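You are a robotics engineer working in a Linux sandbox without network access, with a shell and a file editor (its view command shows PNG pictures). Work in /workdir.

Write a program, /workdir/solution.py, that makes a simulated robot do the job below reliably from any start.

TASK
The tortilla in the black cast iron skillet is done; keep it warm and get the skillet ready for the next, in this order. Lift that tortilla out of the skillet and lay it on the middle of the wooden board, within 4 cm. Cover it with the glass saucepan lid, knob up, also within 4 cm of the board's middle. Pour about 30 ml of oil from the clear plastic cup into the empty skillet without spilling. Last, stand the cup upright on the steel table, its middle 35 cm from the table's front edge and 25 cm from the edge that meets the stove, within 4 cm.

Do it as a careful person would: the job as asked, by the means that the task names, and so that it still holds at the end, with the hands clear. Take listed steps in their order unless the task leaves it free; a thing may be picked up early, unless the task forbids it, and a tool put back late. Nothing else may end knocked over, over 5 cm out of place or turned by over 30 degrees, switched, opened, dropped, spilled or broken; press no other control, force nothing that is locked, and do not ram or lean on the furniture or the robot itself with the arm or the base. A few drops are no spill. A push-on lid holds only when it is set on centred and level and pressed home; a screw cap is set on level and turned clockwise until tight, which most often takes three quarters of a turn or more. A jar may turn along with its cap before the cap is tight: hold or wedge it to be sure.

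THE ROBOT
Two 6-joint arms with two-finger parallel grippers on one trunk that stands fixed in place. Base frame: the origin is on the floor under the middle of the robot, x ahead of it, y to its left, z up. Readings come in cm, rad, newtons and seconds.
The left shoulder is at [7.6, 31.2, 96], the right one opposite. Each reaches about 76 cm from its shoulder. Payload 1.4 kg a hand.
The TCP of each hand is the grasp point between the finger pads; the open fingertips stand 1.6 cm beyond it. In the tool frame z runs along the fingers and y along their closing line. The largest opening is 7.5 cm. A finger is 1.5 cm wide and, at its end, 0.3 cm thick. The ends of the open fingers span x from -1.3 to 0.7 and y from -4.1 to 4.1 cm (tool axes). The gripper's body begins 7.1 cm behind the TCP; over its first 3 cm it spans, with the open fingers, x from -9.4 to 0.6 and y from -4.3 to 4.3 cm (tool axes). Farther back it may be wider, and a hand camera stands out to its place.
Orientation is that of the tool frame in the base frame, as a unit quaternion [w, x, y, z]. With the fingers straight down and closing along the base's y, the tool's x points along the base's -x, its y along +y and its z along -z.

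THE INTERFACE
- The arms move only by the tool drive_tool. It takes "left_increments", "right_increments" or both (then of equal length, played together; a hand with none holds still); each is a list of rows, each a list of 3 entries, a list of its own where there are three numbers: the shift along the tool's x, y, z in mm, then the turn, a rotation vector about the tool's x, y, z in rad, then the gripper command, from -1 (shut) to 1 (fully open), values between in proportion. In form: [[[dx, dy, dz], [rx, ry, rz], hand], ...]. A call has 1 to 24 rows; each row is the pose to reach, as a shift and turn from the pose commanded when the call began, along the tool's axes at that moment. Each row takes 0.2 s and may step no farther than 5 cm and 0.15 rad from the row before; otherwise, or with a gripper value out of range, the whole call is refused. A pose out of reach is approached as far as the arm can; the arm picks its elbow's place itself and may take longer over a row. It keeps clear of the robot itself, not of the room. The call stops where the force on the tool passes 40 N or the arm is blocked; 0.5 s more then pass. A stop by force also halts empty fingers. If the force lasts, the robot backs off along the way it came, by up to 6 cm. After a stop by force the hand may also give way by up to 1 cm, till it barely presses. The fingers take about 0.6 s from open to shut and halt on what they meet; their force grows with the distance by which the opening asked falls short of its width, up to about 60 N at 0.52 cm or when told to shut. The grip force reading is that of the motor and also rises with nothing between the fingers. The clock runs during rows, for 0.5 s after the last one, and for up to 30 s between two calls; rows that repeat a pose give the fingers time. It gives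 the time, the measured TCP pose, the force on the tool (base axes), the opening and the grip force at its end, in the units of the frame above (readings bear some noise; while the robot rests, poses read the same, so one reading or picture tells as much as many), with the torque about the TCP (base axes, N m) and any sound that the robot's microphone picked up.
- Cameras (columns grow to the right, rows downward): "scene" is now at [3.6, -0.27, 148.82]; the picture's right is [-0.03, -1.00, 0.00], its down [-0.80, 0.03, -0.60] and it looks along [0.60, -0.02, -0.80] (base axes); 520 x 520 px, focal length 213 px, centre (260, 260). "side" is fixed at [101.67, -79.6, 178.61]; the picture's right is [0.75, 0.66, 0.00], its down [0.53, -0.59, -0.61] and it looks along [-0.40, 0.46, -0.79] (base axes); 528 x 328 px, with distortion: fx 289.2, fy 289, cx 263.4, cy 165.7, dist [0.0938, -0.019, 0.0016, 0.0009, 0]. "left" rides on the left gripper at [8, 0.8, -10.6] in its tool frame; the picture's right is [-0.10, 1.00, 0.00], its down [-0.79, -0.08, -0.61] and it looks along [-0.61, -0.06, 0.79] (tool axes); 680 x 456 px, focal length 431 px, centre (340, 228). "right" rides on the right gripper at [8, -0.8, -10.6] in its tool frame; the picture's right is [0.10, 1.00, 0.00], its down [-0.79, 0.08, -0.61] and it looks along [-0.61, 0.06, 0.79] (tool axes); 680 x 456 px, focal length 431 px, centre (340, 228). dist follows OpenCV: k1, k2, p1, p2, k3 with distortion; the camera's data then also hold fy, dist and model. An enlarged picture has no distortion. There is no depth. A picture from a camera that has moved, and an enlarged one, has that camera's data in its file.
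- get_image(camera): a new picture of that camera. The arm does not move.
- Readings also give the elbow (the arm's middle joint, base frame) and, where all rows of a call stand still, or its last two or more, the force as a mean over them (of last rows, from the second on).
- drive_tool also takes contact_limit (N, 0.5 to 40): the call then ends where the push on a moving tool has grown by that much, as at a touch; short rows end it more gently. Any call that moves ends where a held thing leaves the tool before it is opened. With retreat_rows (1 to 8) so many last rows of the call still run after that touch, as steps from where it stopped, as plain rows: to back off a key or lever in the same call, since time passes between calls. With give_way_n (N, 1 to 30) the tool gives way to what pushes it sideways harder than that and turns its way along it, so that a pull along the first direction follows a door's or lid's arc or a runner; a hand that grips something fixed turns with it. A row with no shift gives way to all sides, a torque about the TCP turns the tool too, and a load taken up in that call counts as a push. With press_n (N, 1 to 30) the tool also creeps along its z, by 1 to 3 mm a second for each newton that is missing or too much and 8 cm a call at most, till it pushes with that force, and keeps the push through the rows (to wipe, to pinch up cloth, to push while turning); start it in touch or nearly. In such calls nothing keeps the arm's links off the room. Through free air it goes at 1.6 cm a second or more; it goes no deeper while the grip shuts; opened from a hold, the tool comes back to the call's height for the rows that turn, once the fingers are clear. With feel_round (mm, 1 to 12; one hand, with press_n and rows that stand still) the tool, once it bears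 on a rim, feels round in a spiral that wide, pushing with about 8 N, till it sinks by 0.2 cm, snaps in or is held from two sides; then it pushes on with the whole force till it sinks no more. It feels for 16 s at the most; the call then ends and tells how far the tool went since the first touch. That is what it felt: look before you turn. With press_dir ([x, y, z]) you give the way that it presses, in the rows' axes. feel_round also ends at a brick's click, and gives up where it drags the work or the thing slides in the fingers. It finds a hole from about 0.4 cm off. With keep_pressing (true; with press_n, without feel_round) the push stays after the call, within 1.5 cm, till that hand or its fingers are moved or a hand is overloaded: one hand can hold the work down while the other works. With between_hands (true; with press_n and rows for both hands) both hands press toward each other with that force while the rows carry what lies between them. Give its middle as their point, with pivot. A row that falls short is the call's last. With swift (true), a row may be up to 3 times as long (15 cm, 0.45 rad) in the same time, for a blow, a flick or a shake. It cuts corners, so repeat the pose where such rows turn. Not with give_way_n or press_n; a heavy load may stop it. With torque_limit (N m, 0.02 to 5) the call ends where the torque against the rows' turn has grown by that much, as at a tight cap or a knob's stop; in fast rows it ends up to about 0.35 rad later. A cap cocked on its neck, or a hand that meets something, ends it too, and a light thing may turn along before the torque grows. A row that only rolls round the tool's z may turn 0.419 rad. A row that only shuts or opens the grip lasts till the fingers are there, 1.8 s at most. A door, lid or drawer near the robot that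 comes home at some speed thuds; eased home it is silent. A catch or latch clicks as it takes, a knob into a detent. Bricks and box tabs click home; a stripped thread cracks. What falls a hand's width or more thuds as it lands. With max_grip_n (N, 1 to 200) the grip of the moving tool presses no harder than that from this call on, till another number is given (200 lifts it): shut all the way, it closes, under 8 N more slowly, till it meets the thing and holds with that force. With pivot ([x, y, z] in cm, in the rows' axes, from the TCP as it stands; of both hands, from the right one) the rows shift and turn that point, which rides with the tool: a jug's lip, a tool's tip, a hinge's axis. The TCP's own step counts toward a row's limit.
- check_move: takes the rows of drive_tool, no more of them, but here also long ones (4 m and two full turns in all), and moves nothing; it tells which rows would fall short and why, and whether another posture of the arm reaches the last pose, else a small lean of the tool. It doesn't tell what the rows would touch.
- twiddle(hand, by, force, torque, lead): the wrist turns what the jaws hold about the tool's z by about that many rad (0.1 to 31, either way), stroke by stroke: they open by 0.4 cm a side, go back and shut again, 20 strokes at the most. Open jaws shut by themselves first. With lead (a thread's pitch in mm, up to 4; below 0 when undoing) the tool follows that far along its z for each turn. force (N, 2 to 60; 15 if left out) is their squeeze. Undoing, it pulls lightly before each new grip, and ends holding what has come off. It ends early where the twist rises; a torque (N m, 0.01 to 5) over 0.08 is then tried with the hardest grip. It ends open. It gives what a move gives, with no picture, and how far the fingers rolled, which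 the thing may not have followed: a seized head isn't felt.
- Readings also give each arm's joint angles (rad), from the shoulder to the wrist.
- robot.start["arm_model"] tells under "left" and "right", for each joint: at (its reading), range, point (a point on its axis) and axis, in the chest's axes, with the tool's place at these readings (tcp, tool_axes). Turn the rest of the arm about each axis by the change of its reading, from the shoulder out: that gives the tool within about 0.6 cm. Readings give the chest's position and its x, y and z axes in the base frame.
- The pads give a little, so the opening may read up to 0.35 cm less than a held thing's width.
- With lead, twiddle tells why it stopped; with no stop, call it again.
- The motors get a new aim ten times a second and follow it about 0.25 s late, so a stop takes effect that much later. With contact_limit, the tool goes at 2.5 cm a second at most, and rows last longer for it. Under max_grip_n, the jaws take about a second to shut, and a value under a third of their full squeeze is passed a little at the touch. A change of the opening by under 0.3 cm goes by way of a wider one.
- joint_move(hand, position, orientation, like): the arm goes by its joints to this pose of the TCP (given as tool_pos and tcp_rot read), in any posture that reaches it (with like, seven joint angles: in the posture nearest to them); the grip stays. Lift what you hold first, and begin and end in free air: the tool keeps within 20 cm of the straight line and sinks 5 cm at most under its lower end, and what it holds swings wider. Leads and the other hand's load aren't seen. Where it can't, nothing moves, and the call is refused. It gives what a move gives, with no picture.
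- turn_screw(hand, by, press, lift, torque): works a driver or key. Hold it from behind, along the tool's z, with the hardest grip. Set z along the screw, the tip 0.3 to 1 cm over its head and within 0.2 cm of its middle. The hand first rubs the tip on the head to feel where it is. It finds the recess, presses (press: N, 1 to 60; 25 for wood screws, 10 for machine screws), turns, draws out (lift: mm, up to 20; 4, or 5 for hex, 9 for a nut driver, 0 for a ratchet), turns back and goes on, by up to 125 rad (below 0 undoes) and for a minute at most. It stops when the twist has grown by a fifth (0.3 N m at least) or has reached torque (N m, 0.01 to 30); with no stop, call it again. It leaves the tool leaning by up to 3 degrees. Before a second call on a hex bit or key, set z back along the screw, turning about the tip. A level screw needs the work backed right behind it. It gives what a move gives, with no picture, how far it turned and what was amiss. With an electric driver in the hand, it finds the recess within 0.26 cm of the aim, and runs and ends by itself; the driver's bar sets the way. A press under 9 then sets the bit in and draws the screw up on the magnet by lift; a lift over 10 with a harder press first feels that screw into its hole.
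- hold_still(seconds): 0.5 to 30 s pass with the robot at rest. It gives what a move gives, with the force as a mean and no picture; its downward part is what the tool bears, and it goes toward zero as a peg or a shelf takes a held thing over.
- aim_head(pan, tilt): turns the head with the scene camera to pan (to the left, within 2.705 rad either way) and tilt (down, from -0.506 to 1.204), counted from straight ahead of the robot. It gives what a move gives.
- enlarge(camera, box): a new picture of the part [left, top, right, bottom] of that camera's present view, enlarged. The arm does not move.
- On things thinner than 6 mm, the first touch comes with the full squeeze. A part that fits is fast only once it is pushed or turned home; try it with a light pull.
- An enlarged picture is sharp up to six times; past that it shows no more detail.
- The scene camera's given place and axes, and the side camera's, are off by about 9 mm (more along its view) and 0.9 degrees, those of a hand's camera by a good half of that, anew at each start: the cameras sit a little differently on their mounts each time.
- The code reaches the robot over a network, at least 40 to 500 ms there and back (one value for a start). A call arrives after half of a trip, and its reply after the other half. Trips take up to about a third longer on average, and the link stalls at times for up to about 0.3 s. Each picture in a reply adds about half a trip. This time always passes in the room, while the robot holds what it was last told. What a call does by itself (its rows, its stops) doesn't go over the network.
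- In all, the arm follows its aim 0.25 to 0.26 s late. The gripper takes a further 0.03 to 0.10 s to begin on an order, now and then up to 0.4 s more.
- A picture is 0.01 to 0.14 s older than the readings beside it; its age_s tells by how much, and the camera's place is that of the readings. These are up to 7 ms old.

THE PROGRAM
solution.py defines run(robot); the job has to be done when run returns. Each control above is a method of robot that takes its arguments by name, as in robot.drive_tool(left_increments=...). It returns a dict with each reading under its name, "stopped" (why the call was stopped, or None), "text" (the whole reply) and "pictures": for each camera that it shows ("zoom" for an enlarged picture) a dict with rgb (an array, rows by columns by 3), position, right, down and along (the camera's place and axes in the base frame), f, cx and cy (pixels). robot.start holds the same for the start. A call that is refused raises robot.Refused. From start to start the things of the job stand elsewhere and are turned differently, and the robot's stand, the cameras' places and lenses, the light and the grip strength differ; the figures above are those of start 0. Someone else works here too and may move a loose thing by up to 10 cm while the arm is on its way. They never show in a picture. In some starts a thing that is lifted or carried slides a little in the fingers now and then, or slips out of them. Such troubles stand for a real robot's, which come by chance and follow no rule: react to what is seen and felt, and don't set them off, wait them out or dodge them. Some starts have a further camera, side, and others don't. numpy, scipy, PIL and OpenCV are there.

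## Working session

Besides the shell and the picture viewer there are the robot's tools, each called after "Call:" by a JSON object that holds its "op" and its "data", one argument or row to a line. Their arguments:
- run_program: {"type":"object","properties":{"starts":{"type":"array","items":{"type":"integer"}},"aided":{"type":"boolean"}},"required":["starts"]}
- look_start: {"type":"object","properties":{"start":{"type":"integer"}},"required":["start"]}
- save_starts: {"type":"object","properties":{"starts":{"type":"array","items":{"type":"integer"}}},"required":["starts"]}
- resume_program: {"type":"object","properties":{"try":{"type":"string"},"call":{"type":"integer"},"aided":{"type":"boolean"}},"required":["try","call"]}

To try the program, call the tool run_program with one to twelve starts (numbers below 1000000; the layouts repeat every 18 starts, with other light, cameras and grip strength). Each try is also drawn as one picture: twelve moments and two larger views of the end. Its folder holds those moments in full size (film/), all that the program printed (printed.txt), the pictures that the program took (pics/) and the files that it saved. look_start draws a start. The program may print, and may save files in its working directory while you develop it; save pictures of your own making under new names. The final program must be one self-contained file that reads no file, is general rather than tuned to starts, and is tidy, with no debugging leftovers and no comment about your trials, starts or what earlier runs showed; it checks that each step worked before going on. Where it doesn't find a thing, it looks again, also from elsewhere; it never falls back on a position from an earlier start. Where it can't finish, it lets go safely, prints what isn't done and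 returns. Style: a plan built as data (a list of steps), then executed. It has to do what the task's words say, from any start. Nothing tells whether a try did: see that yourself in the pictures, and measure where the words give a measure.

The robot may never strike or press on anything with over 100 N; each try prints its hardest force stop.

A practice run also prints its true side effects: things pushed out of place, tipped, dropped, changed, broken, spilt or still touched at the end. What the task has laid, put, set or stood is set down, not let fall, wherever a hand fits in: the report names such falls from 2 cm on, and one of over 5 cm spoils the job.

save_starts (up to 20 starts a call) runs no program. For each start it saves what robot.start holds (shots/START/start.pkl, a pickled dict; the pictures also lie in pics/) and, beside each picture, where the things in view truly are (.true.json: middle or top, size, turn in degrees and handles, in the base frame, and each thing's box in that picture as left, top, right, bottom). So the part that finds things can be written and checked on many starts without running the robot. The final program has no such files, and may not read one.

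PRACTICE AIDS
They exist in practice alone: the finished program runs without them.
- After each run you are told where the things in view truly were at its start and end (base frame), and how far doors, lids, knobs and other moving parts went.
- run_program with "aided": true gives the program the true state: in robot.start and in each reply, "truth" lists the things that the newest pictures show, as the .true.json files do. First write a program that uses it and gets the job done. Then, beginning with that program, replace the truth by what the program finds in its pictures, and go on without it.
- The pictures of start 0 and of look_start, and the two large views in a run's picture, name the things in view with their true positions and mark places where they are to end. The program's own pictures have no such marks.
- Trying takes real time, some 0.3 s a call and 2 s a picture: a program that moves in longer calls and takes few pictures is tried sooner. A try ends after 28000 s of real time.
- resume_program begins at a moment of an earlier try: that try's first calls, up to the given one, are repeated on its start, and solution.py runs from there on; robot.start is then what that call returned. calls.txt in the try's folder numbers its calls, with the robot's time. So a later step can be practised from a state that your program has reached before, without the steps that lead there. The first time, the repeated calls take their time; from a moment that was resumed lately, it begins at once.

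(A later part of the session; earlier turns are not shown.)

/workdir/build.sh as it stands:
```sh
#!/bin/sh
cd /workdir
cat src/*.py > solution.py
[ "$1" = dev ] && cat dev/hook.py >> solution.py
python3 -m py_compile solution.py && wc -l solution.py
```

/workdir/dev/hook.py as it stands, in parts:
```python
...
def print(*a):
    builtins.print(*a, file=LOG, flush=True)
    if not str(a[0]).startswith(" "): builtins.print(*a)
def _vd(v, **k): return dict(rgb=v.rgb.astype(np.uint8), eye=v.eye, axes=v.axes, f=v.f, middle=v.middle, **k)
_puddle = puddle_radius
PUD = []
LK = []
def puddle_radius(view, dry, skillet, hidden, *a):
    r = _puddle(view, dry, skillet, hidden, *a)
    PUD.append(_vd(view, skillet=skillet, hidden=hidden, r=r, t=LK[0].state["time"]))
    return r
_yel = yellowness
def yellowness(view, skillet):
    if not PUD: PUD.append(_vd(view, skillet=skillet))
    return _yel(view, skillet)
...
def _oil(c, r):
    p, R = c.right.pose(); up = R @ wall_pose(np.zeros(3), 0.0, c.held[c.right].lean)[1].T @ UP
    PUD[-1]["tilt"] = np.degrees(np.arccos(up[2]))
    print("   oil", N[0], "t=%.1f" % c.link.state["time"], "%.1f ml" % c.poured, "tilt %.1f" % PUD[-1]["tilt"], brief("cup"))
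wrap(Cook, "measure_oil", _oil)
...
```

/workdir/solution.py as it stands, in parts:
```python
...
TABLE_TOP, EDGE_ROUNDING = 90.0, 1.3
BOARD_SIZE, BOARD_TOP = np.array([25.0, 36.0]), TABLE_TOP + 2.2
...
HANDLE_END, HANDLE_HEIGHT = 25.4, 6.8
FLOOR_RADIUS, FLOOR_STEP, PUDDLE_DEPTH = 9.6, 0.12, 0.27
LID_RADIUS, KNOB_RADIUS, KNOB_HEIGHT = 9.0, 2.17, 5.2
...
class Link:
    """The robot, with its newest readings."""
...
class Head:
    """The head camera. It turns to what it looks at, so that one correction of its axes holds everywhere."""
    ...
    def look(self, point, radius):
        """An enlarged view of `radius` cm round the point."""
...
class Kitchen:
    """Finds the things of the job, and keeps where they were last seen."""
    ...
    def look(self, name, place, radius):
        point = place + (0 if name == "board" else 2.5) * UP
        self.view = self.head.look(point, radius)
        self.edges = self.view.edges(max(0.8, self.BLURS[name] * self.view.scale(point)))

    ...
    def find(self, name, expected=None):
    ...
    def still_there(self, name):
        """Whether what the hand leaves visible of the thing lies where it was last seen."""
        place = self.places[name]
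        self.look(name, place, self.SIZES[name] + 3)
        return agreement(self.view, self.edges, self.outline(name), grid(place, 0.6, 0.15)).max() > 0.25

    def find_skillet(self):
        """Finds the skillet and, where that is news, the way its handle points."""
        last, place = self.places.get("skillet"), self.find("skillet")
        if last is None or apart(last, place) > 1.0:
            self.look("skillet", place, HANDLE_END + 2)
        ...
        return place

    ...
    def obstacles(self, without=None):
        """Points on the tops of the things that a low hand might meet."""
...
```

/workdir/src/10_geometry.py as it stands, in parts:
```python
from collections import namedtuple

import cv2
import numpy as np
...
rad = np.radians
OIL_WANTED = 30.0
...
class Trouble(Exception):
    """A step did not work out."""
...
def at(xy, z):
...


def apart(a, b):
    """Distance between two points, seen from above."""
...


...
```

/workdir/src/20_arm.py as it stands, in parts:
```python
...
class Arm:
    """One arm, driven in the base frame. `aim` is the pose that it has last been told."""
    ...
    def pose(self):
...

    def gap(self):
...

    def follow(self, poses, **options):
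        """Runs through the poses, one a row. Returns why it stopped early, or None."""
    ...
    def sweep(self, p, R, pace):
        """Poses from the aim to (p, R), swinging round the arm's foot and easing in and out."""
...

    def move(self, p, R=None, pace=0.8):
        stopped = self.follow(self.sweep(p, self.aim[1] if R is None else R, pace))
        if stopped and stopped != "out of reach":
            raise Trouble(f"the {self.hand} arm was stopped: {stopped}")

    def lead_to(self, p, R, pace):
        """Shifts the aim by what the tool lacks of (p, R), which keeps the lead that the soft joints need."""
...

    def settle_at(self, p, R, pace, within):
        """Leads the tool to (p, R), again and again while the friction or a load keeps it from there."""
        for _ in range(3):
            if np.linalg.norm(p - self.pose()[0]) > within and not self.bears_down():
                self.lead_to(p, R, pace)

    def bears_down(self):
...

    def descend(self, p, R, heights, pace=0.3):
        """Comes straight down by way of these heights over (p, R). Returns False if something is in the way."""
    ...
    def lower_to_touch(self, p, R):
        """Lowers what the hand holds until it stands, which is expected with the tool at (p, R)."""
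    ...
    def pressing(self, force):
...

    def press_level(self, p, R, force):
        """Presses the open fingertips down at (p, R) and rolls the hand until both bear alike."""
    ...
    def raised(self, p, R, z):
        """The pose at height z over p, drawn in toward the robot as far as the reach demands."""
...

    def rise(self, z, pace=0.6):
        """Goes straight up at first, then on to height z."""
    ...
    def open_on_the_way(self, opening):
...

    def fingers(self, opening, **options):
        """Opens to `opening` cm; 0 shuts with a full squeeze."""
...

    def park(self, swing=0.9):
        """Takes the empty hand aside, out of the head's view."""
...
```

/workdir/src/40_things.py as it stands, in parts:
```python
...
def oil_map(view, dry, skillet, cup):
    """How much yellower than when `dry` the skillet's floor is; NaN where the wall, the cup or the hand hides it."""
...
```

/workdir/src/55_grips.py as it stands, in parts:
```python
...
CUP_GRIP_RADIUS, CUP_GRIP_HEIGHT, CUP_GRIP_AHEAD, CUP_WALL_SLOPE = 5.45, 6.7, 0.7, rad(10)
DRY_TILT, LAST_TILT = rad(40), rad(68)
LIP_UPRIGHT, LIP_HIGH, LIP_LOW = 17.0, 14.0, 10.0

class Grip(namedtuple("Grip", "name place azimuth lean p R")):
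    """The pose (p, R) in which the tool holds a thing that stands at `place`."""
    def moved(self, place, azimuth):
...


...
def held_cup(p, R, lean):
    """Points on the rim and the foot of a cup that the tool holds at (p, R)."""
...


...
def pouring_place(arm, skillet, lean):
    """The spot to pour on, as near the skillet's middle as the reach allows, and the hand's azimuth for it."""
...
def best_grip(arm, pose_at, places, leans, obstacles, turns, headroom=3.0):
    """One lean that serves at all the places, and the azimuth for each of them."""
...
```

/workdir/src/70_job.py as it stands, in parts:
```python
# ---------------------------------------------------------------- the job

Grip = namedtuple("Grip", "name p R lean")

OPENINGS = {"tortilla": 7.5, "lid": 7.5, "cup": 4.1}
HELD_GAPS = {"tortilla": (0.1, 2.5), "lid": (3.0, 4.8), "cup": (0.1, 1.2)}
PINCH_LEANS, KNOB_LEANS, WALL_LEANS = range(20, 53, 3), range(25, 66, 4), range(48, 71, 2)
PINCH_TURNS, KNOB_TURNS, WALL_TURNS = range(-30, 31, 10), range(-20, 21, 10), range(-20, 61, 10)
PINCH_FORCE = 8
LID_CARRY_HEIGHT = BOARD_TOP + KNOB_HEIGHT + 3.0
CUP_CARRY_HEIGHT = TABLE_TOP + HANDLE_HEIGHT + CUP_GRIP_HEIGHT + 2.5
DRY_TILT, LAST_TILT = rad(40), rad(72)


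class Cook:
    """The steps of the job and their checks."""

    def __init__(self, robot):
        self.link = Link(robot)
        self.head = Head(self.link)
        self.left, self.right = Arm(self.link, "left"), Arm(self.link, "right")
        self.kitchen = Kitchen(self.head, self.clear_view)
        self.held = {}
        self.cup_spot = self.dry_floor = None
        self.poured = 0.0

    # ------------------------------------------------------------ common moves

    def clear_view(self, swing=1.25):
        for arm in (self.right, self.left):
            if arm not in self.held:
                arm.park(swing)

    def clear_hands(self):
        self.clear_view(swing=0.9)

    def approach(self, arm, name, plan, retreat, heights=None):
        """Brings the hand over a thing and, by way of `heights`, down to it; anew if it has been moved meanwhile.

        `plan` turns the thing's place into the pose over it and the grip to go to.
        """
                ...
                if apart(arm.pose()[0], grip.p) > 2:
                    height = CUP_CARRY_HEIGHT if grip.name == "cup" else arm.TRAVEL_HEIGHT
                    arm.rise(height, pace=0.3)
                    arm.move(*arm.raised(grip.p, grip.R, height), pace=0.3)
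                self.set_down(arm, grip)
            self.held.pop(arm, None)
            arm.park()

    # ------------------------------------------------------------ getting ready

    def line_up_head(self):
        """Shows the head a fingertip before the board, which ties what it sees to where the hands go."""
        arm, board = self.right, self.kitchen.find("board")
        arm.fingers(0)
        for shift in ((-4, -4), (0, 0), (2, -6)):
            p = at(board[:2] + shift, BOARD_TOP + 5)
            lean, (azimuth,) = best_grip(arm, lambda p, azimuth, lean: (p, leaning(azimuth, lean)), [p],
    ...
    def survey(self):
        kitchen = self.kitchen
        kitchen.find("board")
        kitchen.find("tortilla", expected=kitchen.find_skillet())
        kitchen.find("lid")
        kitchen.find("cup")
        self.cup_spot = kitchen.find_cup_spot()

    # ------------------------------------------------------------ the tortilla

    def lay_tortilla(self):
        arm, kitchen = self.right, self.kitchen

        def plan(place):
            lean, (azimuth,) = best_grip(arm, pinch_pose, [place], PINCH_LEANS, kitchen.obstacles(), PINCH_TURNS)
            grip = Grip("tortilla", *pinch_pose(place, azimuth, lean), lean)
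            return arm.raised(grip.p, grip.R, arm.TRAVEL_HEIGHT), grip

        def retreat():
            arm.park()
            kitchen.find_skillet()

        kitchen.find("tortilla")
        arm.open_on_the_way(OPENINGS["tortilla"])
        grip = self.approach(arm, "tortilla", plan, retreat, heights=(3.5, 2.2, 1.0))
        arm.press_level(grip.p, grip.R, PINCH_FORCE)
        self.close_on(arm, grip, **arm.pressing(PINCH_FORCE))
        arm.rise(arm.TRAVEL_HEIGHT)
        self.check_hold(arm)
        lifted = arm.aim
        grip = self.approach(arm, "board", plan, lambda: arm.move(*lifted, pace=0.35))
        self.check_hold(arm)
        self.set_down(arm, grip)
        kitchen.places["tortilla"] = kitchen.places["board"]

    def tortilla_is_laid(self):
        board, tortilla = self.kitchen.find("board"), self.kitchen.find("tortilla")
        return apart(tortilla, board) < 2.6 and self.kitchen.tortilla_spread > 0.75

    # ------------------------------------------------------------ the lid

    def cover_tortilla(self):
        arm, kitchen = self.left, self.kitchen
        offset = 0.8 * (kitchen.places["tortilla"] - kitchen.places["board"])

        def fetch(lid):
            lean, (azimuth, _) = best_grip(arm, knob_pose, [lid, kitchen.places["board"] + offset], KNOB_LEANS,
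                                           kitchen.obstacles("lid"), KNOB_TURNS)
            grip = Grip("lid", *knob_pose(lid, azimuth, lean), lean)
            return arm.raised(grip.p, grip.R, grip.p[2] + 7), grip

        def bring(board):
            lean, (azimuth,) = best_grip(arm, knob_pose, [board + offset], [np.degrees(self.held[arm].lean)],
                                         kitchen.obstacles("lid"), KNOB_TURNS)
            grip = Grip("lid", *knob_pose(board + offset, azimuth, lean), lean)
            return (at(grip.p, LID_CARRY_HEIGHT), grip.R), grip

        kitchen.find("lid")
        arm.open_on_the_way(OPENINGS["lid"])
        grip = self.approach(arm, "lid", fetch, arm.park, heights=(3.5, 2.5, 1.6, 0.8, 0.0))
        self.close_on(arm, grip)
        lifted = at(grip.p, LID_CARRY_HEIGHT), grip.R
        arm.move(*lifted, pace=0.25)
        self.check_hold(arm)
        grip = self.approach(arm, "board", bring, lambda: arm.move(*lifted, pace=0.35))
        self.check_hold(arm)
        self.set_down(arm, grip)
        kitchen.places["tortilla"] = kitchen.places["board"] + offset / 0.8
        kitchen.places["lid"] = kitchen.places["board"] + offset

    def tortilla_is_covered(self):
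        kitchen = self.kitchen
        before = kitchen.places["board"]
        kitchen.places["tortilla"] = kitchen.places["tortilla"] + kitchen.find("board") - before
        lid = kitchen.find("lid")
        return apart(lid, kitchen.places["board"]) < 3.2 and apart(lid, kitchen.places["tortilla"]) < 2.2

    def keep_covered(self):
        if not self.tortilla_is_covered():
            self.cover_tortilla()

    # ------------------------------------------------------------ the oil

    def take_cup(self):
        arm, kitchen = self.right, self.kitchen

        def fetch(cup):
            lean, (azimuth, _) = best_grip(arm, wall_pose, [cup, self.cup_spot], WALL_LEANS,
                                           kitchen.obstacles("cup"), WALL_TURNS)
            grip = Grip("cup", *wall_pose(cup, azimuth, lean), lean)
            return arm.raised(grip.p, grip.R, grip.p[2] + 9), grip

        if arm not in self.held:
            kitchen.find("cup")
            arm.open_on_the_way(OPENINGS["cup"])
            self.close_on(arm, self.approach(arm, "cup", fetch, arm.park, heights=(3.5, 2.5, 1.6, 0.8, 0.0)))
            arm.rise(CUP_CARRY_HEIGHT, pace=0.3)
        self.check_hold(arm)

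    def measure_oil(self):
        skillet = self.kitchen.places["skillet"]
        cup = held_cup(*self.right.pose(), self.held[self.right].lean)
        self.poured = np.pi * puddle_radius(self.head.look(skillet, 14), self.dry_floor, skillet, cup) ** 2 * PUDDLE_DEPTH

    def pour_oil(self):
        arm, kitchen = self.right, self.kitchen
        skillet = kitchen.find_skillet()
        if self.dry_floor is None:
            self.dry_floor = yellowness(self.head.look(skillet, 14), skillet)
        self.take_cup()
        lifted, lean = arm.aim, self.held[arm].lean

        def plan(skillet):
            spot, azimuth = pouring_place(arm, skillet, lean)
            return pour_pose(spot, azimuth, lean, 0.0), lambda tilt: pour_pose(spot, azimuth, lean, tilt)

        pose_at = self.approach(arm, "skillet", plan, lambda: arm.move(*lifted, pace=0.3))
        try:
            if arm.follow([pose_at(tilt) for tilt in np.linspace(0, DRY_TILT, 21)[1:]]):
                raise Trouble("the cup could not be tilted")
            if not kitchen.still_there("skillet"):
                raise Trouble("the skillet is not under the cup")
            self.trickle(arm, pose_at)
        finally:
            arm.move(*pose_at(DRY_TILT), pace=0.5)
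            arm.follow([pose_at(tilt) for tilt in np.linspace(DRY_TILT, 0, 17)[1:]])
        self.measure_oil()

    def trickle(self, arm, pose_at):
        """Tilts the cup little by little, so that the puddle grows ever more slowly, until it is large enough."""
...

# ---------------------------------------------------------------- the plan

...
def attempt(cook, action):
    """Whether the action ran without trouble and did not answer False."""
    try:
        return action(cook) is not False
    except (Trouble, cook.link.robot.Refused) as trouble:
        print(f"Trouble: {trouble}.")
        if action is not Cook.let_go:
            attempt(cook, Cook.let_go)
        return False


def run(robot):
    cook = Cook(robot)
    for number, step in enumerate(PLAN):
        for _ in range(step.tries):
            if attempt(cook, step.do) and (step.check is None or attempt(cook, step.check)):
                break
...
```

```bash
cd /workdir && python3 - <<'EOF'
def sub(path, old, new, count=1):
    s = open(path).read()
    assert old in s, (path, old)
    open(path, 'w').write(s.replace(old, new, count))
sub('src/55_grips.py', "17.0, 14.0, 10.0", "16.5, 14.5, 10.0")
sub('src/20_arm.py', '''            if np.linalg.norm(p - self.pose()[0]) > within and not self.bears_down():
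                self.lead_to(p, R, pace)
''', '''            miss = p - self.pose()[0]
            if np.linalg.norm(miss) < within or (miss[2] < 0 and self.bears_down()):
                return
            self.lead_to(p, R, pace)
''')
s = open('src/70_job.py').read()
head = '''# ---------------------------------------------------------------- the job

Grasp = namedtuple("Grasp", "pose leans turns headroom opening gaps")

GRASPS = {
    "tortilla": Grasp(pinch_pose, range(20, 53, 3), range(-30, 31, 10), 3.0, 7.5, (0.1, 2.5)),
    "lid": Grasp(knob_pose, range(25, 66, 4), range(-20, 21, 10), 6.0, 7.5, (3.0, 4.8)),
    "cup": Grasp(wall_pose, range(48, 71, 2), range(-20, 61, 10), 3.0, 4.1, (0.1, 1.2)),
}
PINCH_FORCE = 8
LID_CARRY_HEIGHT = BOARD_TOP + KNOB_HEIGHT + 4.2
CUP_CARRY_HEIGHT = TABLE_TOP + HANDLE_HEIGHT + CUP_GRIP_HEIGHT + 2.5


class Cook:
    """The steps of the job and their checks."""

    def __init__(self, robot):
        self.link = Link(robot)
        self.head = Head(self.link)
        self.left, self.right = Arm(self.link, "left"), Arm(self.link, "right")
        self.kitchen = Kitchen(self.head, self.clear_view)
        self.held = {}
        self.cup_spot = self.dry_floor = None
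        self.poured = 0.0

    # ------------------------------------------------------------ common moves

    def clear_view(self, swing=1.25):
        for arm in (self.right, self.left):
            if arm not in self.held:
                arm.park(swing)

    def clear_hands(self):
        self.clear_view(swing=0.9)

    def choose_grip(self, arm, name, places, leans=None):
        """A grip on the thing at the first of the places, with which the arm reaches the others too."""
        grasp = GRASPS[name]
        lean, azimuths = best_grip(arm, grasp.pose, places, leans or grasp.leans, self.kitchen.obstacles(name),
                                   grasp.turns, grasp.headroom)
        return Grip(name, places[0], azimuths[0], lean, *grasp.pose(places[0], azimuths[0], lean))

    def held_at(self, arm, place):
        """The grip that the hand has, with its thing standing at `place`."""
        grip = self.held[arm]
        return grip.moved(place, self.choose_grip(arm, grip.name, [place], [np.degrees(grip.lean)]).azimuth)

    def reach_for(self, arm, name, bound_for, hover, heights):
        """Brings the open hand down to a thing, anew if that has been moved meanwhile, and returns the grip."""
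        kitchen, hidden = self.kitchen, False
        place = kitchen.find(name)
        arm.open_on_the_way(GRASPS[name].opening)
        for _ in range(4):
            grip = self.choose_grip(arm, name, [place, *bound_for])
            arm.move(*arm.raised(grip.p, grip.R, grip.p[2] + hover))
            if hidden or kitchen.still_there(name):
                if arm.descend(grip.p, grip.R, heights) and (hidden or kitchen.still_there(name)):
                    return grip
            arm.park()
            if name == "tortilla":
                kitchen.find_skillet()
            hidden = apart(kitchen.find(name), place) < 1.0
            place = kitchen.places[name]
        raise Trouble(f"the hand does not get to the {name}")

    def close_on(self, arm, grip, **options):
        arm.fingers(0, **options)
        p, R = arm.pose()
        self.held[arm] = grip._replace(p=p, R=R)
        self.check_hold(arm)

    def check_hold(self, arm):
        name = self.held[arm].name
        least, most = GRASPS[name].gaps
        if not least < arm.gap() < most:
            raise Trouble(f"the {name} is not in the fingers as it should be")

    def carry_to_board(self, arm, grip_at, height):
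        """Carries the load over the board, anew if that has been moved meanwhile, and returns the grip there."""
        kitchen, lifted = self.kitchen, arm.aim
        for _ in range(4):
            board = kitchen.places["board"]
            grip = grip_at(board)
            self.check_hold(arm)
            arm.lead_to(*arm.raised(grip.p, grip.R, height), pace=0.35)
            self.check_hold(arm)
            if kitchen.still_there("board"):
                return grip
            arm.move(*lifted, pace=0.35)
            kitchen.find("board")
        raise Trouble("the board does not stay where it is seen")

    def set_down(self, arm, grip):
        """Lowers what the hand holds to where `grip` has it, lets go and leaves."""
        if grip.name == "tortilla":
            arm.descend(grip.p, grip.R, (5.0, 3.0, 1.8, 0.8), pace=0.25)
        else:
            arm.lower_to_touch(grip.p, grip.R)
        arm.fingers(GRASPS[grip.name].opening)
        del self.held[arm]
        arm.rise(arm.TRAVEL_HEIGHT)
        arm.park()

    def let_go(self):
        """Sets what a hand still holds down where it was taken, and takes both hands away."""
        for arm in (self.right, self.left):
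            if arm in self.held and arm.gap() > 0.1:
                grip = self.held[arm]
                if apart(arm.pose()[0], grip.p) > 2:
                    height = CUP_CARRY_HEIGHT if grip.name == "cup" else arm.TRAVEL_HEIGHT
                    arm.rise(height, pace=0.3)
                    arm.lead_to(*arm.raised(grip.p, grip.R, height), pace=0.3)
                self.set_down(arm, grip)
            if self.held.pop(arm, None):
                arm.fingers(GRASPS["cup"].opening)
            arm.park()

'''
mid = s[s.index("    # ------------------------------------------------------------ getting ready"):s.index("    # ------------------------------------------------------------ the tortilla")]
tail = '''    # ------------------------------------------------------------ the tortilla

    def lay_tortilla(self):
        arm, kitchen = self.right, self.kitchen
        grip = self.reach_for(arm, "tortilla", [], hover=12, heights=(3.5, 2.2, 1.0))
        arm.press_level(grip.p, grip.R, PINCH_FORCE)
        self.close_on(arm, grip, **arm.pressing(PINCH_FORCE))
        arm.rise(arm.TRAVEL_HEIGHT)
        self.set_down(arm, self.carry_to_board(arm, lambda board: self.choose_grip(arm, "tortilla", [board]),
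                                               arm.TRAVEL_HEIGHT))
        kitchen.places["tortilla"] = kitchen.places["board"]

    def tortilla_is_laid(self):
        board, tortilla = self.kitchen.find("board"), self.kitchen.find("tortilla")
        return apart(tortilla, board) < 2.6 and self.kitchen.tortilla_spread > 0.75

    # ------------------------------------------------------------ the lid

    def cover_tortilla(self):
        arm, kitchen = self.left, self.kitchen
        offset = kitchen.places["tortilla"] - kitchen.places["board"]
        grip = self.reach_for(arm, "lid", [kitchen.places["board"] + offset], hover=7, heights=STAIRS)
        self.close_on(arm, grip)
        grip = self.held[arm]
        arm.settle_at(at(grip.p, LID_CARRY_HEIGHT), grip.R, pace=0.25, within=1.0)
        grip = self.carry_to_board(arm, lambda board: self.held_at(arm, board + 0.8 * offset), LID_CARRY_HEIGHT)
        self.set_down(arm, grip)
        kitchen.places["tortilla"] = kitchen.places["board"] + offset
        kitchen.places["lid"] = grip.place

    def tortilla_is_covered(self):
        kitchen = self.kitchen
        before = kitchen.places["board"]
        kitchen.places["tortilla"] = kitchen.places["tortilla"] + kitchen.find("board") - before
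        lid = kitchen.find("lid")
        return apart(lid, kitchen.places["board"]) < 3.2 and apart(lid, kitchen.places["tortilla"]) < 2.2

    def keep_covered(self):
        if not self.tortilla_is_covered():
            self.cover_tortilla()

    # ------------------------------------------------------------ the oil

    def take_cup(self):
        arm = self.right
        if arm not in self.held:
            self.close_on(arm, self.reach_for(arm, "cup", [self.cup_spot], hover=9, heights=STAIRS))
            arm.rise(CUP_CARRY_HEIGHT, pace=0.3)
        self.check_hold(arm)

    def measure_oil(self):
        """The ml in the skillet, going by the size of the puddle."""
        skillet = self.kitchen.places["skillet"]
        cup = held_cup(*self.right.pose(), self.held[self.right].lean)
        oil = oil_map(self.head.look(skillet, 14), self.dry_floor, skillet, cup)
        return np.pi * puddle_radius(oil) ** 2 * PUDDLE_DEPTH

    def pour_oil(self):
        arm, kitchen = self.right, self.kitchen
        skillet = kitchen.find_skillet()
        if not self.poured:
            self.dry_floor = yellowness(self.head.look(skillet, 14), skillet)
        self.take_cup()
        lean = self.held[arm].lean
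        pose_at = partial(pour_pose, *pouring_place(arm, skillet, lean), lean)
        tipping = [pose_at(DRY_TILT * s, LIP_UPRIGHT + s * (LIP_HIGH - LIP_UPRIGHT)) for s in np.linspace(0, 1, 17)]
        arm.move(*tipping[0], pace=0.35)
        self.check_hold(arm)
        try:
            arm.run_through(tipping[1:])
            if not kitchen.still_there("skillet"):
                raise Trouble("the skillet is not under the cup")
            arm.move(*pose_at(DRY_TILT, LIP_LOW), pace=0.25)
            self.trickle(arm, pose_at)
        finally:
            arm.move(*tipping[-1], pace=0.4)
            arm.run_through(tipping[-2::-1])

    def trickle(self, arm, pose_at):
        """Tilts the cup little by little, so that the puddle grows ever more slowly, until it is large enough."""
        tilt, history = DRY_TILT, []
        while tilt < LAST_TILT and len(history) < 90:
            self.check_hold(arm)
            self.poured = max(self.poured, self.measure_oil())
            history.append((self.link.state["time"], self.poured))
            then, before = history[-3:][0]
            flow = (self.poured - before) / max(history[-1][0] - then, 1.0)
            missing = OIL_WANTED - self.poured
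            if missing < 1.7 * max(flow, 0.5):
                break
            tilt += rad(np.clip(0.55 * (np.clip(missing / 7, 0.8, 2.5) - flow), 0.0, 1.3))
            arm.run_through([pose_at(tilt, LIP_LOW)] * 3)
        arm.move(*pose_at(DRY_TILT, LIP_LOW), pace=0.5)
        self.poured = float(np.median([self.measure_oil() for _ in range(3)]))

    def oil_is_poured(self):
        if self.poured > 1.3 * OIL_WANTED:
            print(f"More oil than asked has gone into the skillet: about {self.poured:.0f} ml.")
        return self.poured > 0.8 * OIL_WANTED

    def stand_cup(self):
        arm = self.right
        self.take_cup()
        grip = self.held_at(arm, self.cup_spot)
        arm.move(*arm.raised(grip.p, grip.R, CUP_CARRY_HEIGHT), pace=0.3)
        self.check_hold(arm)
        self.set_down(arm, grip)
        self.kitchen.places["cup"] = self.cup_spot

    def cup_is_in_place(self):
        return apart(self.kitchen.find("cup"), self.cup_spot) < 2.5


'''
end = s[s.index("# ---------------------------------------------------------------- the plan"):]
end = end.replace('''        if action is not Cook.let_go:
            attempt(cook, Cook.let_go)
        return False
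''', '''        if action is not Cook.let_go:
            free_hands(cook)
        return False


def free_hands(cook):
    for _ in range(3):
        if attempt(cook, Cook.let_go):
            return
''').replace("            attempt(cook, Cook.let_go)\n            print(\"Not done", "            free_hands(cook)\n            print(\"Not done")
head = head.replace("PINCH_FORCE = 8\n", "PINCH_FORCE = 8\nSTAIRS = (3.5, 2.5, 1.6, 0.8, 0.0)\n")
open('src/70_job.py', 'w').write(head + mid + tail + end)
sub('src/10_geometry.py', "from collections import namedtuple\n", "from collections import namedtuple\nfrom functools import partial\n")
sub('src/20_arm.py', '''    def move(self, p, R=None, pace=0.8):
        stopped = self.follow(self.sweep(p, self.aim[1] if R is None else R, pace))
        if stopped and stopped != "out of reach":
            raise Trouble(f"the {self.hand} arm was stopped: {stopped}")
''', '''    def run_through(self, poses, **options):
        stopped = self.follow(poses, **options)
        if stopped and stopped != "out of reach":
            raise Trouble(f"the {self.hand} arm was stopped: {stopped}")

    def move(self, p, R=None, pace=0.8):
        self.run_through(self.sweep(p, self.aim[1] if R is None else R, pace))
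''')
# hook
h = open('dev/hook.py').read()
h = h.replace('''_puddle = puddle_radius
''', '''_puddle = oil_map
''').replace('''def puddle_radius(view, dry, skillet, hidden, *a):
    r = _puddle(view, dry, skillet, hidden, *a)
    PUD.append(_vd(view, skillet=skillet, hidden=hidden, r=r, t=LK[0].state["time"]))
''', '''def oil_map(view, dry, skillet, hidden):
    r = _puddle(view, dry, skillet, hidden)
    PUD.append(_vd(view, skillet=skillet, hidden=hidden, t=LK[0].state["time"]))
''').replace('"%.1f ml" % c.poured', '"%.1f ml" % r')
open('dev/hook.py', 'w').write(h)
EOF
sed -n '/the plan/,$p' src/70_job.py; ./build.sh dev; python3 -m pyflakes solution.py 2>&1 | head
```

```text
# ---------------------------------------------------------------- the plan

Step = namedtuple("Step", "title do check tries", defaults=(None, 3))

PLAN = [
    Step("take the hands out of the view", Cook.clear_hands),
    Step("line the head camera up with the hands", Cook.line_up_head),
    Step("find the things and the table's edges", Cook.survey),
    Step("lay the tortilla on the middle of the board", Cook.lay_tortilla, Cook.tortilla_is_laid, 6),
    Step("cover the tortilla with the lid", Cook.cover_tortilla, Cook.tortilla_is_covered, 4),
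    Step("pour the oil into the skillet", Cook.pour_oil, Cook.oil_is_poured, 4),
    Step("stand the cup on its spot", Cook.stand_cup, Cook.cup_is_in_place, 4),
    Step("see that the lid still covers the tortilla", Cook.keep_covered, Cook.tortilla_is_covered),
]


def attempt(cook, action):
    """Whether the action ran without trouble and did not answer False."""
    try:
        return action(cook) is not False
    except (Trouble, cook.link.robot.Refused) as trouble:
        print(f"Trouble: {trouble}.")
        if action is not Cook.let_go:
            free_hands(cook)
        return False


def free_hands(cook):
    for _ in range(3):
        if attempt(cook, Cook.let_go):
            return


def run(robot):
    cook = Cook(robot)
    for number, step in enumerate(PLAN):
        for _ in range(step.tries):
            if attempt(cook, step.do) and (step.check is None or attempt(cook, step.check)):
                break
        else:
            free_hands(cook)
            print("Not done: " + "; ".join(rest.title for rest in PLAN[number:]) + ".")
            return
    print(f"Done, with about {cook.poured:.0f} ml of oil in the skillet.")
1236 solution.py
python3.13: No module named pyflakes
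```

```bash
cd /workdir && python3 - <<'EOF'
s=open('src/70_job.py').read()
s=s.replace('''            if self.held.pop(arm, None):
                arm.fingers(GRASPS["cup"].opening)
''','''            self.held.pop(arm, None)
''')
open('src/70_job.py','w').write(s)
EOF
./build.sh dev
```

```text
1235 solution.py
```

Call:
{"op": "run_program", "data": {
  "starts": [111,113,200,201,202,203],
  "aided": true
}}

```text
start 111: the program ran to its end; ended at 313 s after 223 calls; force stops 0; side effects: none; picture: runs/018_start111/film.png
truly, at the start (base frame, cm): tortilla middle [63.7, -53.2, 90.6], its own corners [[56.7, -53.9, 90.6], [64.4, -60.1, 90.6], [70.7, -52.6, 90.6], [63.0, -46.3, 90.6]], 100% lying open; board top [44.0, -18.0, 92.2], turned -90.0 degrees; saucepan lid middle [51.0, 17.0, 92.9], turned 7.0 degrees; deli cup middle [73.6, -27.7, 93.8], turned -179.0 degrees; cast iron skillet middle [57.1, -53.6, 93.4], turned -173.0 degrees; middle drawer middle [46.9, 38.2, 75.4], slid to 0.0 (shut 0.0, open 38.0); hot plate knob middle [48.2, -54.0, 80.0], turned to 180.0 degrees (shut 0.0, open 180.0); cooler handle middle [60.7, 49.5, 100.0], turned to 112.0 degrees (shut 112.0, open 0.0); wooden board middle [44.0, -18.0, 91.1], turned -90.0 degrees; offset spatula middle [42.0, 64.9, 91.4], turned -90.0 degrees; cooler lid middle [70.3, 49.5, 107.8], turned to -0.0 degrees (shut 0.0, open 108.0); beach cooler middle [70.5, 49.5, 98.2], turned -90.0 degrees
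truly, at the end (base frame, cm): tortilla middle [43.2, -17.6, 92.3], its own corners [[38.7, -22.9, 92.3], [48.5, -22.1, 92.3], [47.8, -12.2, 92.3], [37.9, -13.1, 92.3]], 100% lying open; board top [44.0, -18.0, 92.2], turned -90.0 degrees; saucepan lid middle [44.6, -17.4, 95.3], turned -28.0 degrees; deli cup middle [65.5, -14.4, 93.8], turned 149.0 degrees; cast iron skillet middle [57.1, -53.6, 93.4], turned -173.0 degrees; steel table top [70.0, 38.1, 90.0], turned -90.0 degrees; hot plate knob middle [48.2, -54.0, 80.0], turned to 180.0 degrees (shut 0.0, open 180.0); cooler handle middle [60.7, 49.5, 100.0], turned to 112.0 degrees (shut 112.0, open 0.0); middle drawer middle [46.9, 38.2, 75.4], slid to 0.0 (shut 0.0, open 38.0); wooden board middle [44.0, -18.0, 91.1], turned -90.0 degrees
truly, parts that move: middle drawer slides from 0 (shut) to 380 (open) mm: 0 at the start, 0 to 0 on the way, 0 at the end; hot plate knob turns from 0 (shut) to 180 (open) degrees: 180 at the start, 180 to 180 on the way, 180 at the end; cooler handle turns from 112 (shut) to 0 (open) degrees: 112 at the start, 112 to 112 on the way, 112 at the end; cooler lid turns from 0 (shut) to 108 (open) degrees: -0 at the start, -0 to -0 on the way, -0 at the end; right drawer slides from 0 (shut) to 380 (open) mm: 0 at the start, 0 to 0 on the way, 0 at the end; press lever turns from 0 (shut) to 183 (open) degrees: 183 at the start, 183 to 183 on the way, 183 at the end
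!! 83 drive_tool stopped in row 9 (left hand): the held thing left the tool; the commanded pose is now the measured one []
Trouble: the left arm was stopped: stopped in row 9 (left hand): the held thing left the tool; the commanded pose is now the measured one.
FAILED cover_tortilla False 86 t=131
Done, with about 32 ml of oil in the skillet.

start 113: the program ran to its end; ended at 297 s after 210 calls; force stops 0; side effects: none; picture: runs/018_start113/film.png
truly, at the start (base frame, cm): tortilla middle [59.0, -47.4, 90.6], its own corners [[64.2, -52.1, 90.6], [63.6, -42.2, 90.6], [53.7, -42.6, 90.6], [54.3, -52.6, 90.6]], 100% lying open; board top [49.0, -13.0, 92.2], turned -90.0 degrees; saucepan lid middle [47.5, 28.4, 92.9], turned 131.0 degrees; deli cup middle [72.7, -14.9, 93.8], turned -94.0 degrees; cast iron skillet middle [63.7, -51.9, 93.4], turned -41.0 degrees; steel table top [75.0, 43.1, 90.0], turned -90.0 degrees; wooden board middle [49.0, -13.0, 91.1], turned -90.0 degrees; middle drawer middle [51.9, 43.2, 75.4], slid to 0.0 (shut 0.0, open 38.0); right drawer middle [51.9, -4.1, 75.4], slid to 0.0 (shut 0.0, open 38.0); hot plate knob middle [53.2, -49.0, 80.0], turned to 180.0 degrees (shut 0.0, open 180.0); cooler handle middle [65.7, 54.5, 100.0], turned to 112.0 degrees (shut 112.0, open 0.0)
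truly, at the end (base frame, cm): tortilla middle [48.9, -13.3, 92.3], its own corners [[56.0, -13.5, 92.3], [49.1, -6.4, 92.3], [41.9, -13.1, 92.3], [48.7, -20.3, 92.3]], 100% lying open; board top [49.0, -13.0, 92.2], turned -90.0 degrees; saucepan lid middle [50.0, -12.8, 95.3], turned 88.0 degrees; deli cup middle [70.5, -8.8, 93.8], turned -62.0 degrees; cast iron skillet middle [63.7, -51.9, 93.4], turned -41.0 degrees; steel table top [75.0, 43.1, 90.0], turned -90.0 degrees; offset spatula middle [47.0, 69.9, 91.4], turned -90.0 degrees; hot plate knob middle [53.2, -49.0, 80.0], turned to 180.0 degrees (shut 0.0, open 180.0); middle drawer middle [51.9, 43.2, 75.4], slid to 0.0 (shut 0.0, open 38.0); cooler handle middle [65.7, 54.5, 100.0], turned to 112.0 degrees (shut 112.0, open 0.0)
truly, parts that move: middle drawer slides from 0 (shut) to 380 (open) mm: 0 at the start, 0 to 0 on the way, 0 at the end; right drawer slides from 0 (shut) to 380 (open) mm: 0 at the start, 0 to 0 on the way, 0 at the end; hot plate knob turns from 0 (shut) to 180 (open) degrees: 180 at the start, 180 to 180 on the way, 180 at the end; cooler handle turns from 112 (shut) to 0 (open) degrees: 112 at the start, 112 to 112 on the way, 112 at the end; press lever turns from 0 (shut) to 183 (open) degrees: 183 at the start, 183 to 183 on the way, 183 at the end; cooler lid turns from 0 (shut) to 108 (open) degrees: -0 at the start, -0 to -0 on the way, -0 at the end
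Done, with about 32 ml of oil in the skillet.

start 200: the program ran to its end; ended at 308 s after 205 calls; force stops 0; side effects: none; picture: runs/018_start200/film.png
truly, at the start (base frame, cm): tortilla middle [54.7, -43.7, 90.6], its own corners [[61.6, -45.2, 90.6], [56.2, -36.9, 90.6], [47.8, -42.2, 90.6], [53.2, -50.5, 90.6]], 100% lying open; board top [44.0, -8.0, 92.2], turned -90.0 degrees; saucepan lid middle [47.0, 25.9, 92.9], turned 24.0 degrees; deli cup middle [71.0, -17.1, 93.8], turned -160.0 degrees; cast iron skillet middle [61.1, -45.4, 93.4], turned -12.0 degrees; hot plate knob middle [48.2, -44.0, 80.0], turned to 180.0 degrees (shut 0.0, open 180.0); wooden board middle [44.0, -8.0, 91.1], turned -90.0 degrees; middle drawer middle [46.9, 48.2, 75.4], slid to 0.0 (shut 0.0, open 38.0); cooler handle middle [60.7, 59.5, 100.0], turned to 112.0 degrees (shut 112.0, open 0.0); offset spatula middle [42.0, 74.9, 91.4], turned -90.0 degrees; right drawer middle [46.9, 0.9, 75.4], slid to 0.0 (shut 0.0, open 38.0)
truly, at the end (base frame, cm): tortilla middle [43.4, -8.8, 92.3], its own corners [[49.2, -4.8, 92.3], [39.5, -3.1, 92.3], [37.6, -12.8, 92.3], [47.4, -14.6, 92.3]], 100% lying open; board top [44.0, -8.0, 92.2], turned -90.0 degrees; saucepan lid middle [44.3, -8.2, 95.3], turned -16.0 degrees; deli cup middle [64.8, -3.4, 93.8], turned -117.0 degrees; cast iron skillet middle [61.1, -45.4, 93.4], turned -12.0 degrees; steel table top [70.0, 48.1, 90.0], turned -90.0 degrees; hot plate knob middle [48.2, -44.0, 80.0], turned to 180.0 degrees (shut 0.0, open 180.0); offset spatula middle [42.0, 74.9, 91.4], turned -90.0 degrees; middle drawer middle [46.9, 48.2, 75.4], slid to 0.0 (shut 0.0, open 38.0); cooler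 handle middle [60.7, 59.5, 100.0], turned to 112.0 degrees (shut 112.0, open 0.0)
truly, parts that move: hot plate knob turns from 0 (shut) to 180 (open) degrees: 180 at the start, 180 to 180 on the way, 180 at the end; middle drawer slides from 0 (shut) to 380 (open) mm: 0 at the start, 0 to 0 on the way, 0 at the end; cooler handle turns from 112 (shut) to 0 (open) degrees: 112 at the start, 112 to 112 on the way, 112 at the end; right drawer slides from 0 (shut) to 380 (open) mm: 0 at the start, 0 to 0 on the way, 0 at the end; press lever turns from 0 (shut) to 183 (open) degrees: 183 at the start, 183 to 183 on the way, 183 at the end; cooler lid turns from 0 (shut) to 108 (open) degrees: -0 at the start, -0 to -0 on the way, -0 at the end
Done, with about 35 ml of oil in the skillet.

start 201: the program ran to its end; ended at 297 s after 211 calls; force stops 0; side effects: none; picture: runs/018_start201/film.png
truly, at the start (base frame, cm): tortilla middle [63.7, -53.2, 90.6], its own corners [[56.7, -53.9, 90.6], [64.4, -60.1, 90.6], [70.7, -52.6, 90.6], [63.0, -46.3, 90.6]], 100% lying open; board top [44.0, -18.0, 92.2], turned -90.0 degrees; saucepan lid middle [51.0, 17.0, 92.9], turned 7.0 degrees; deli cup middle [73.6, -27.7, 93.8], turned -179.0 degrees; cast iron skillet middle [57.1, -53.6, 93.4], turned -173.0 degrees; steel table top [70.0, 38.1, 90.0], turned -90.0 degrees; middle drawer middle [46.9, 38.2, 75.4], slid to 0.0 (shut 0.0, open 38.0); hot plate knob middle [48.2, -54.0, 80.0], turned to 180.0 degrees (shut 0.0, open 180.0); cooler handle middle [60.7, 49.5, 100.0], turned to 112.0 degrees (shut 112.0, open 0.0); wooden board middle [44.0, -18.0, 91.1], turned -90.0 degrees; offset spatula middle [42.0, 64.9, 91.4],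 turned -90.0 degrees; cooler lid middle [70.3, 49.5, 107.8], turned to -0.0 degrees (shut 0.0, open 108.0); beach cooler middle [70.5, 49.5, 98.2], turned -90.0 degrees
truly, at the end (base frame, cm): tortilla middle [43.3, -18.2, 92.3], its own corners [[37.5, -22.2, 92.3], [47.2, -23.8, 92.3], [49.1, -14.2, 92.3], [39.3, -12.4, 92.3]], 100% lying open; board top [44.0, -18.0, 92.2], turned -90.0 degrees; saucepan lid middle [44.6, -17.9, 95.3], turned -29.0 degrees; deli cup middle [64.9, -14.1, 93.8], turned -130.0 degrees; cast iron skillet middle [57.1, -53.6, 93.4], turned -173.0 degrees; steel table top [70.0, 38.1, 90.0], turned -90.0 degrees; offset spatula middle [42.0, 64.9, 91.4], turned -90.0 degrees; hot plate knob middle [48.2, -54.0, 80.0], turned to 180.0 degrees (shut 0.0, open 180.0); cooler handle middle [60.7, 49.5, 100.0], turned to 112.0 degrees (shut 112.0, open 0.0); middle drawer middle [46.9, 38.2, 75.4], slid to 0.0 (shut 0.0, open 38.0); wooden board middle [44.0, -18.0, 91.1], turned -90.0 degrees
truly, parts that move: middle drawer slides from 0 (shut) to 380 (open) mm: 0 at the start, 0 to 0 on the way, 0 at the end; hot plate knob turns from 0 (shut) to 180 (open) degrees: 180 at the start, 180 to 180 on the way, 180 at the end; cooler handle turns from 112 (shut) to 0 (open) degrees: 112 at the start, 112 to 112 on the way, 112 at the end; cooler lid turns from 0 (shut) to 108 (open) degrees: -0 at the start, -0 to -0 on the way, -0 at the end; right drawer slides from 0 (shut) to 380 (open) mm: 0 at the start, 0 to 0 on the way, 0 at the end; press lever turns from 0 (shut) to 183 (open) degrees: 183 at the start, 183 to 183 on the way, 183 at the end
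Done, with about 31 ml of oil in the skillet.

start 202: the program ran to its end; ended at 235 s after 130 calls; force stops 0; side effects: none; picture: runs/018_start202/film.png
truly, at the start (base frame, cm): tortilla middle [57.8, -50.6, 90.6], its own corners [[61.6, -56.5, 90.6], [63.6, -46.8, 90.6], [53.9, -44.6, 90.6], [51.9, -54.4, 90.6]], 100% lying open; board top [42.3, -16.4, 92.2], turned -80.0 degrees; saucepan lid middle [42.7, 22.6, 92.9], turned -170.0 degrees; deli cup middle [73.6, -23.5, 93.8], turned 88.0 degrees; cast iron skillet middle [61.1, -56.2, 93.4], turned -56.0 degrees; middle drawer middle [46.9, 38.2, 75.4], slid to 0.0 (shut 0.0, open 38.0); hot plate knob middle [48.2, -54.0, 80.0], turned to 180.0 degrees (shut 0.0, open 180.0); cooler handle middle [60.7, 49.5, 100.0], turned to 112.0 degrees (shut 112.0, open 0.0); wooden board middle [42.3, -16.4, 91.1], turned -80.0 degrees; offset spatula middle [42.0, 64.9, 91.4], turned -90.0 degrees; cooler lid middle [70.3, 49.5, 107.8], turned to -0.0 degrees (shut 0.0, open 108.0)
truly, at the end (base frame, cm): tortilla middle [41.6, -16.0, 92.4], its own corners [[48.4, -17.8, 92.3], [43.3, -9.4, 92.3], [34.8, -14.5, 92.3], [39.8, -22.7, 92.4]], 100% lying open; board top [42.3, -16.4, 92.2], turned -80.0 degrees; saucepan lid middle [43.0, 20.6, 92.9], turned -169.0 degrees; deli cup middle [73.6, -23.5, 93.8], turned 88.0 degrees; cast iron skillet middle [61.1, -56.2, 93.4], turned -56.0 degrees; offset spatula middle [42.0, 64.9, 91.4], turned -90.0 degrees; hot plate knob middle [48.2, -54.0, 80.0], turned to 180.0 degrees (shut 0.0, open 180.0); cooler handle middle [60.7, 49.5, 100.0], turned to 112.0 degrees (shut 112.0, open 0.0); middle drawer middle [46.9, 38.2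, 75.4], slid to 0.0 (shut 0.0, open 38.0); wooden board middle [42.3, -16.4, 91.1], turned -80.0 degrees
truly, parts that move: middle drawer slides from 0 (shut) to 380 (open) mm: 0 at the start, 0 to 0 on the way, 0 at the end; hot plate knob turns from 0 (shut) to 180 (open) degrees: 180 at the start, 180 to 180 on the way, 180 at the end; cooler handle turns from 112 (shut) to 0 (open) degrees: 112 at the start, 112 to 112 on the way, 112 at the end; cooler lid turns from 0 (shut) to 108 (open) degrees: -0 at the start, -0 to -0 on the way, -0 at the end; right drawer slides from 0 (shut) to 380 (open) mm: 0 at the start, 0 to 0 on the way, 0 at the end; press lever turns from 0 (shut) to 183 (open) degrees: 183 at the start, 183 to 183 on the way, 183 at the end
Trouble: the lid is not in the fingers as it should be.
FAILED cover_tortilla False 85 t=152
Trouble: the lid is not in the fingers as it should be.
FAILED cover_tortilla False 100 t=180
Trouble: the lid is not in the fingers as it should be.
FAILED cover_tortilla False 115 t=208
Trouble: the lid is not in the fingers as it should be.
FAILED cover_tortilla False 130 t=235
Not done: cover the tortilla with the lid; pour the oil into the skillet; stand the cup on its spot; see that the lid still covers the tortilla.

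start 203: the program ran to its end; ended at 381 s after 209 calls; force stops 0; side effects: none; picture: runs/018_start203/film.png
truly, at the start (base frame, cm): tortilla middle [59.0, -47.4, 90.6], its own corners [[64.2, -52.1, 90.6], [63.6, -42.2, 90.6], [53.7, -42.6, 90.6], [54.3, -52.6, 90.6]], 100% lying open; board top [49.0, -13.0, 92.2], turned -90.0 degrees; saucepan lid middle [47.5, 28.4, 92.9], turned 131.0 degrees; deli cup middle [72.7, -14.9, 93.8], turned -94.0 degrees; cast iron skillet middle [63.7, -51.9, 93.4], turned -41.0 degrees; steel table top [75.0, 43.1, 90.0], turned -90.0 degrees; wooden board middle [49.0, -13.0, 91.1], turned -90.0 degrees; middle drawer middle [51.9, 43.2, 75.4], slid to 0.0 (shut 0.0, open 38.0); right drawer middle [51.9, -4.1, 75.4], slid to 0.0 (shut 0.0, open 38.0); hot plate knob middle [53.2, -49.0, 80.0], turned to 180.0 degrees (shut 0.0, open 180.0); cooler handle middle [65.7, 54.5, 100.0], turned to 112.0 degrees (shut 112.0, open 0.0)
truly, at the end (base frame, cm): tortilla middle [48.7, -13.2, 92.3], its own corners [[55.7, -13.7, 92.3], [49.3, -6.3, 92.3], [41.7, -12.6, 92.3], [48.2, -20.2, 92.3]], 100% lying open; board top [49.0, -13.0, 92.2], turned -90.0 degrees; saucepan lid middle [49.5, -12.6, 95.3], turned 88.0 degrees; deli cup middle [70.7, -8.0, 93.8], turned -60.0 degrees; cast iron skillet middle [63.7, -51.9, 93.4], turned -41.0 degrees; steel table top [75.0, 43.1, 90.0], turned -90.0 degrees; offset spatula middle [47.0, 69.9, 91.4], turned -90.0 degrees; hot plate knob middle [53.2, -49.0, 80.0], turned to 180.0 degrees (shut 0.0, open 180.0); middle drawer middle [51.9, 43.2, 75.4], slid to 0.0 (shut 0.0, open 38.0); cooler handle middle [65.7, 54.5, 100.0], turned to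 112.0 degrees (shut 112.0, open 0.0)
truly, parts that move: middle drawer slides from 0 (shut) to 380 (open) mm: 0 at the start, 0 to 0 on the way, 0 at the end; right drawer slides from 0 (shut) to 380 (open) mm: 0 at the start, 0 to 0 on the way, 0 at the end; hot plate knob turns from 0 (shut) to 180 (open) degrees: 180 at the start, 180 to 180 on the way, 180 at the end; cooler handle turns from 112 (shut) to 0 (open) degrees: 112 at the start, 112 to 112 on the way, 112 at the end; press lever turns from 0 (shut) to 183 (open) degrees: 183 at the start, 183 to 183 on the way, 183 at the end; cooler lid turns from 0 (shut) to 108 (open) degrees: -0 at the start, -0 to -0 on the way, -0 at the end
Done, with about 34 ml of oil in the skillet.
```

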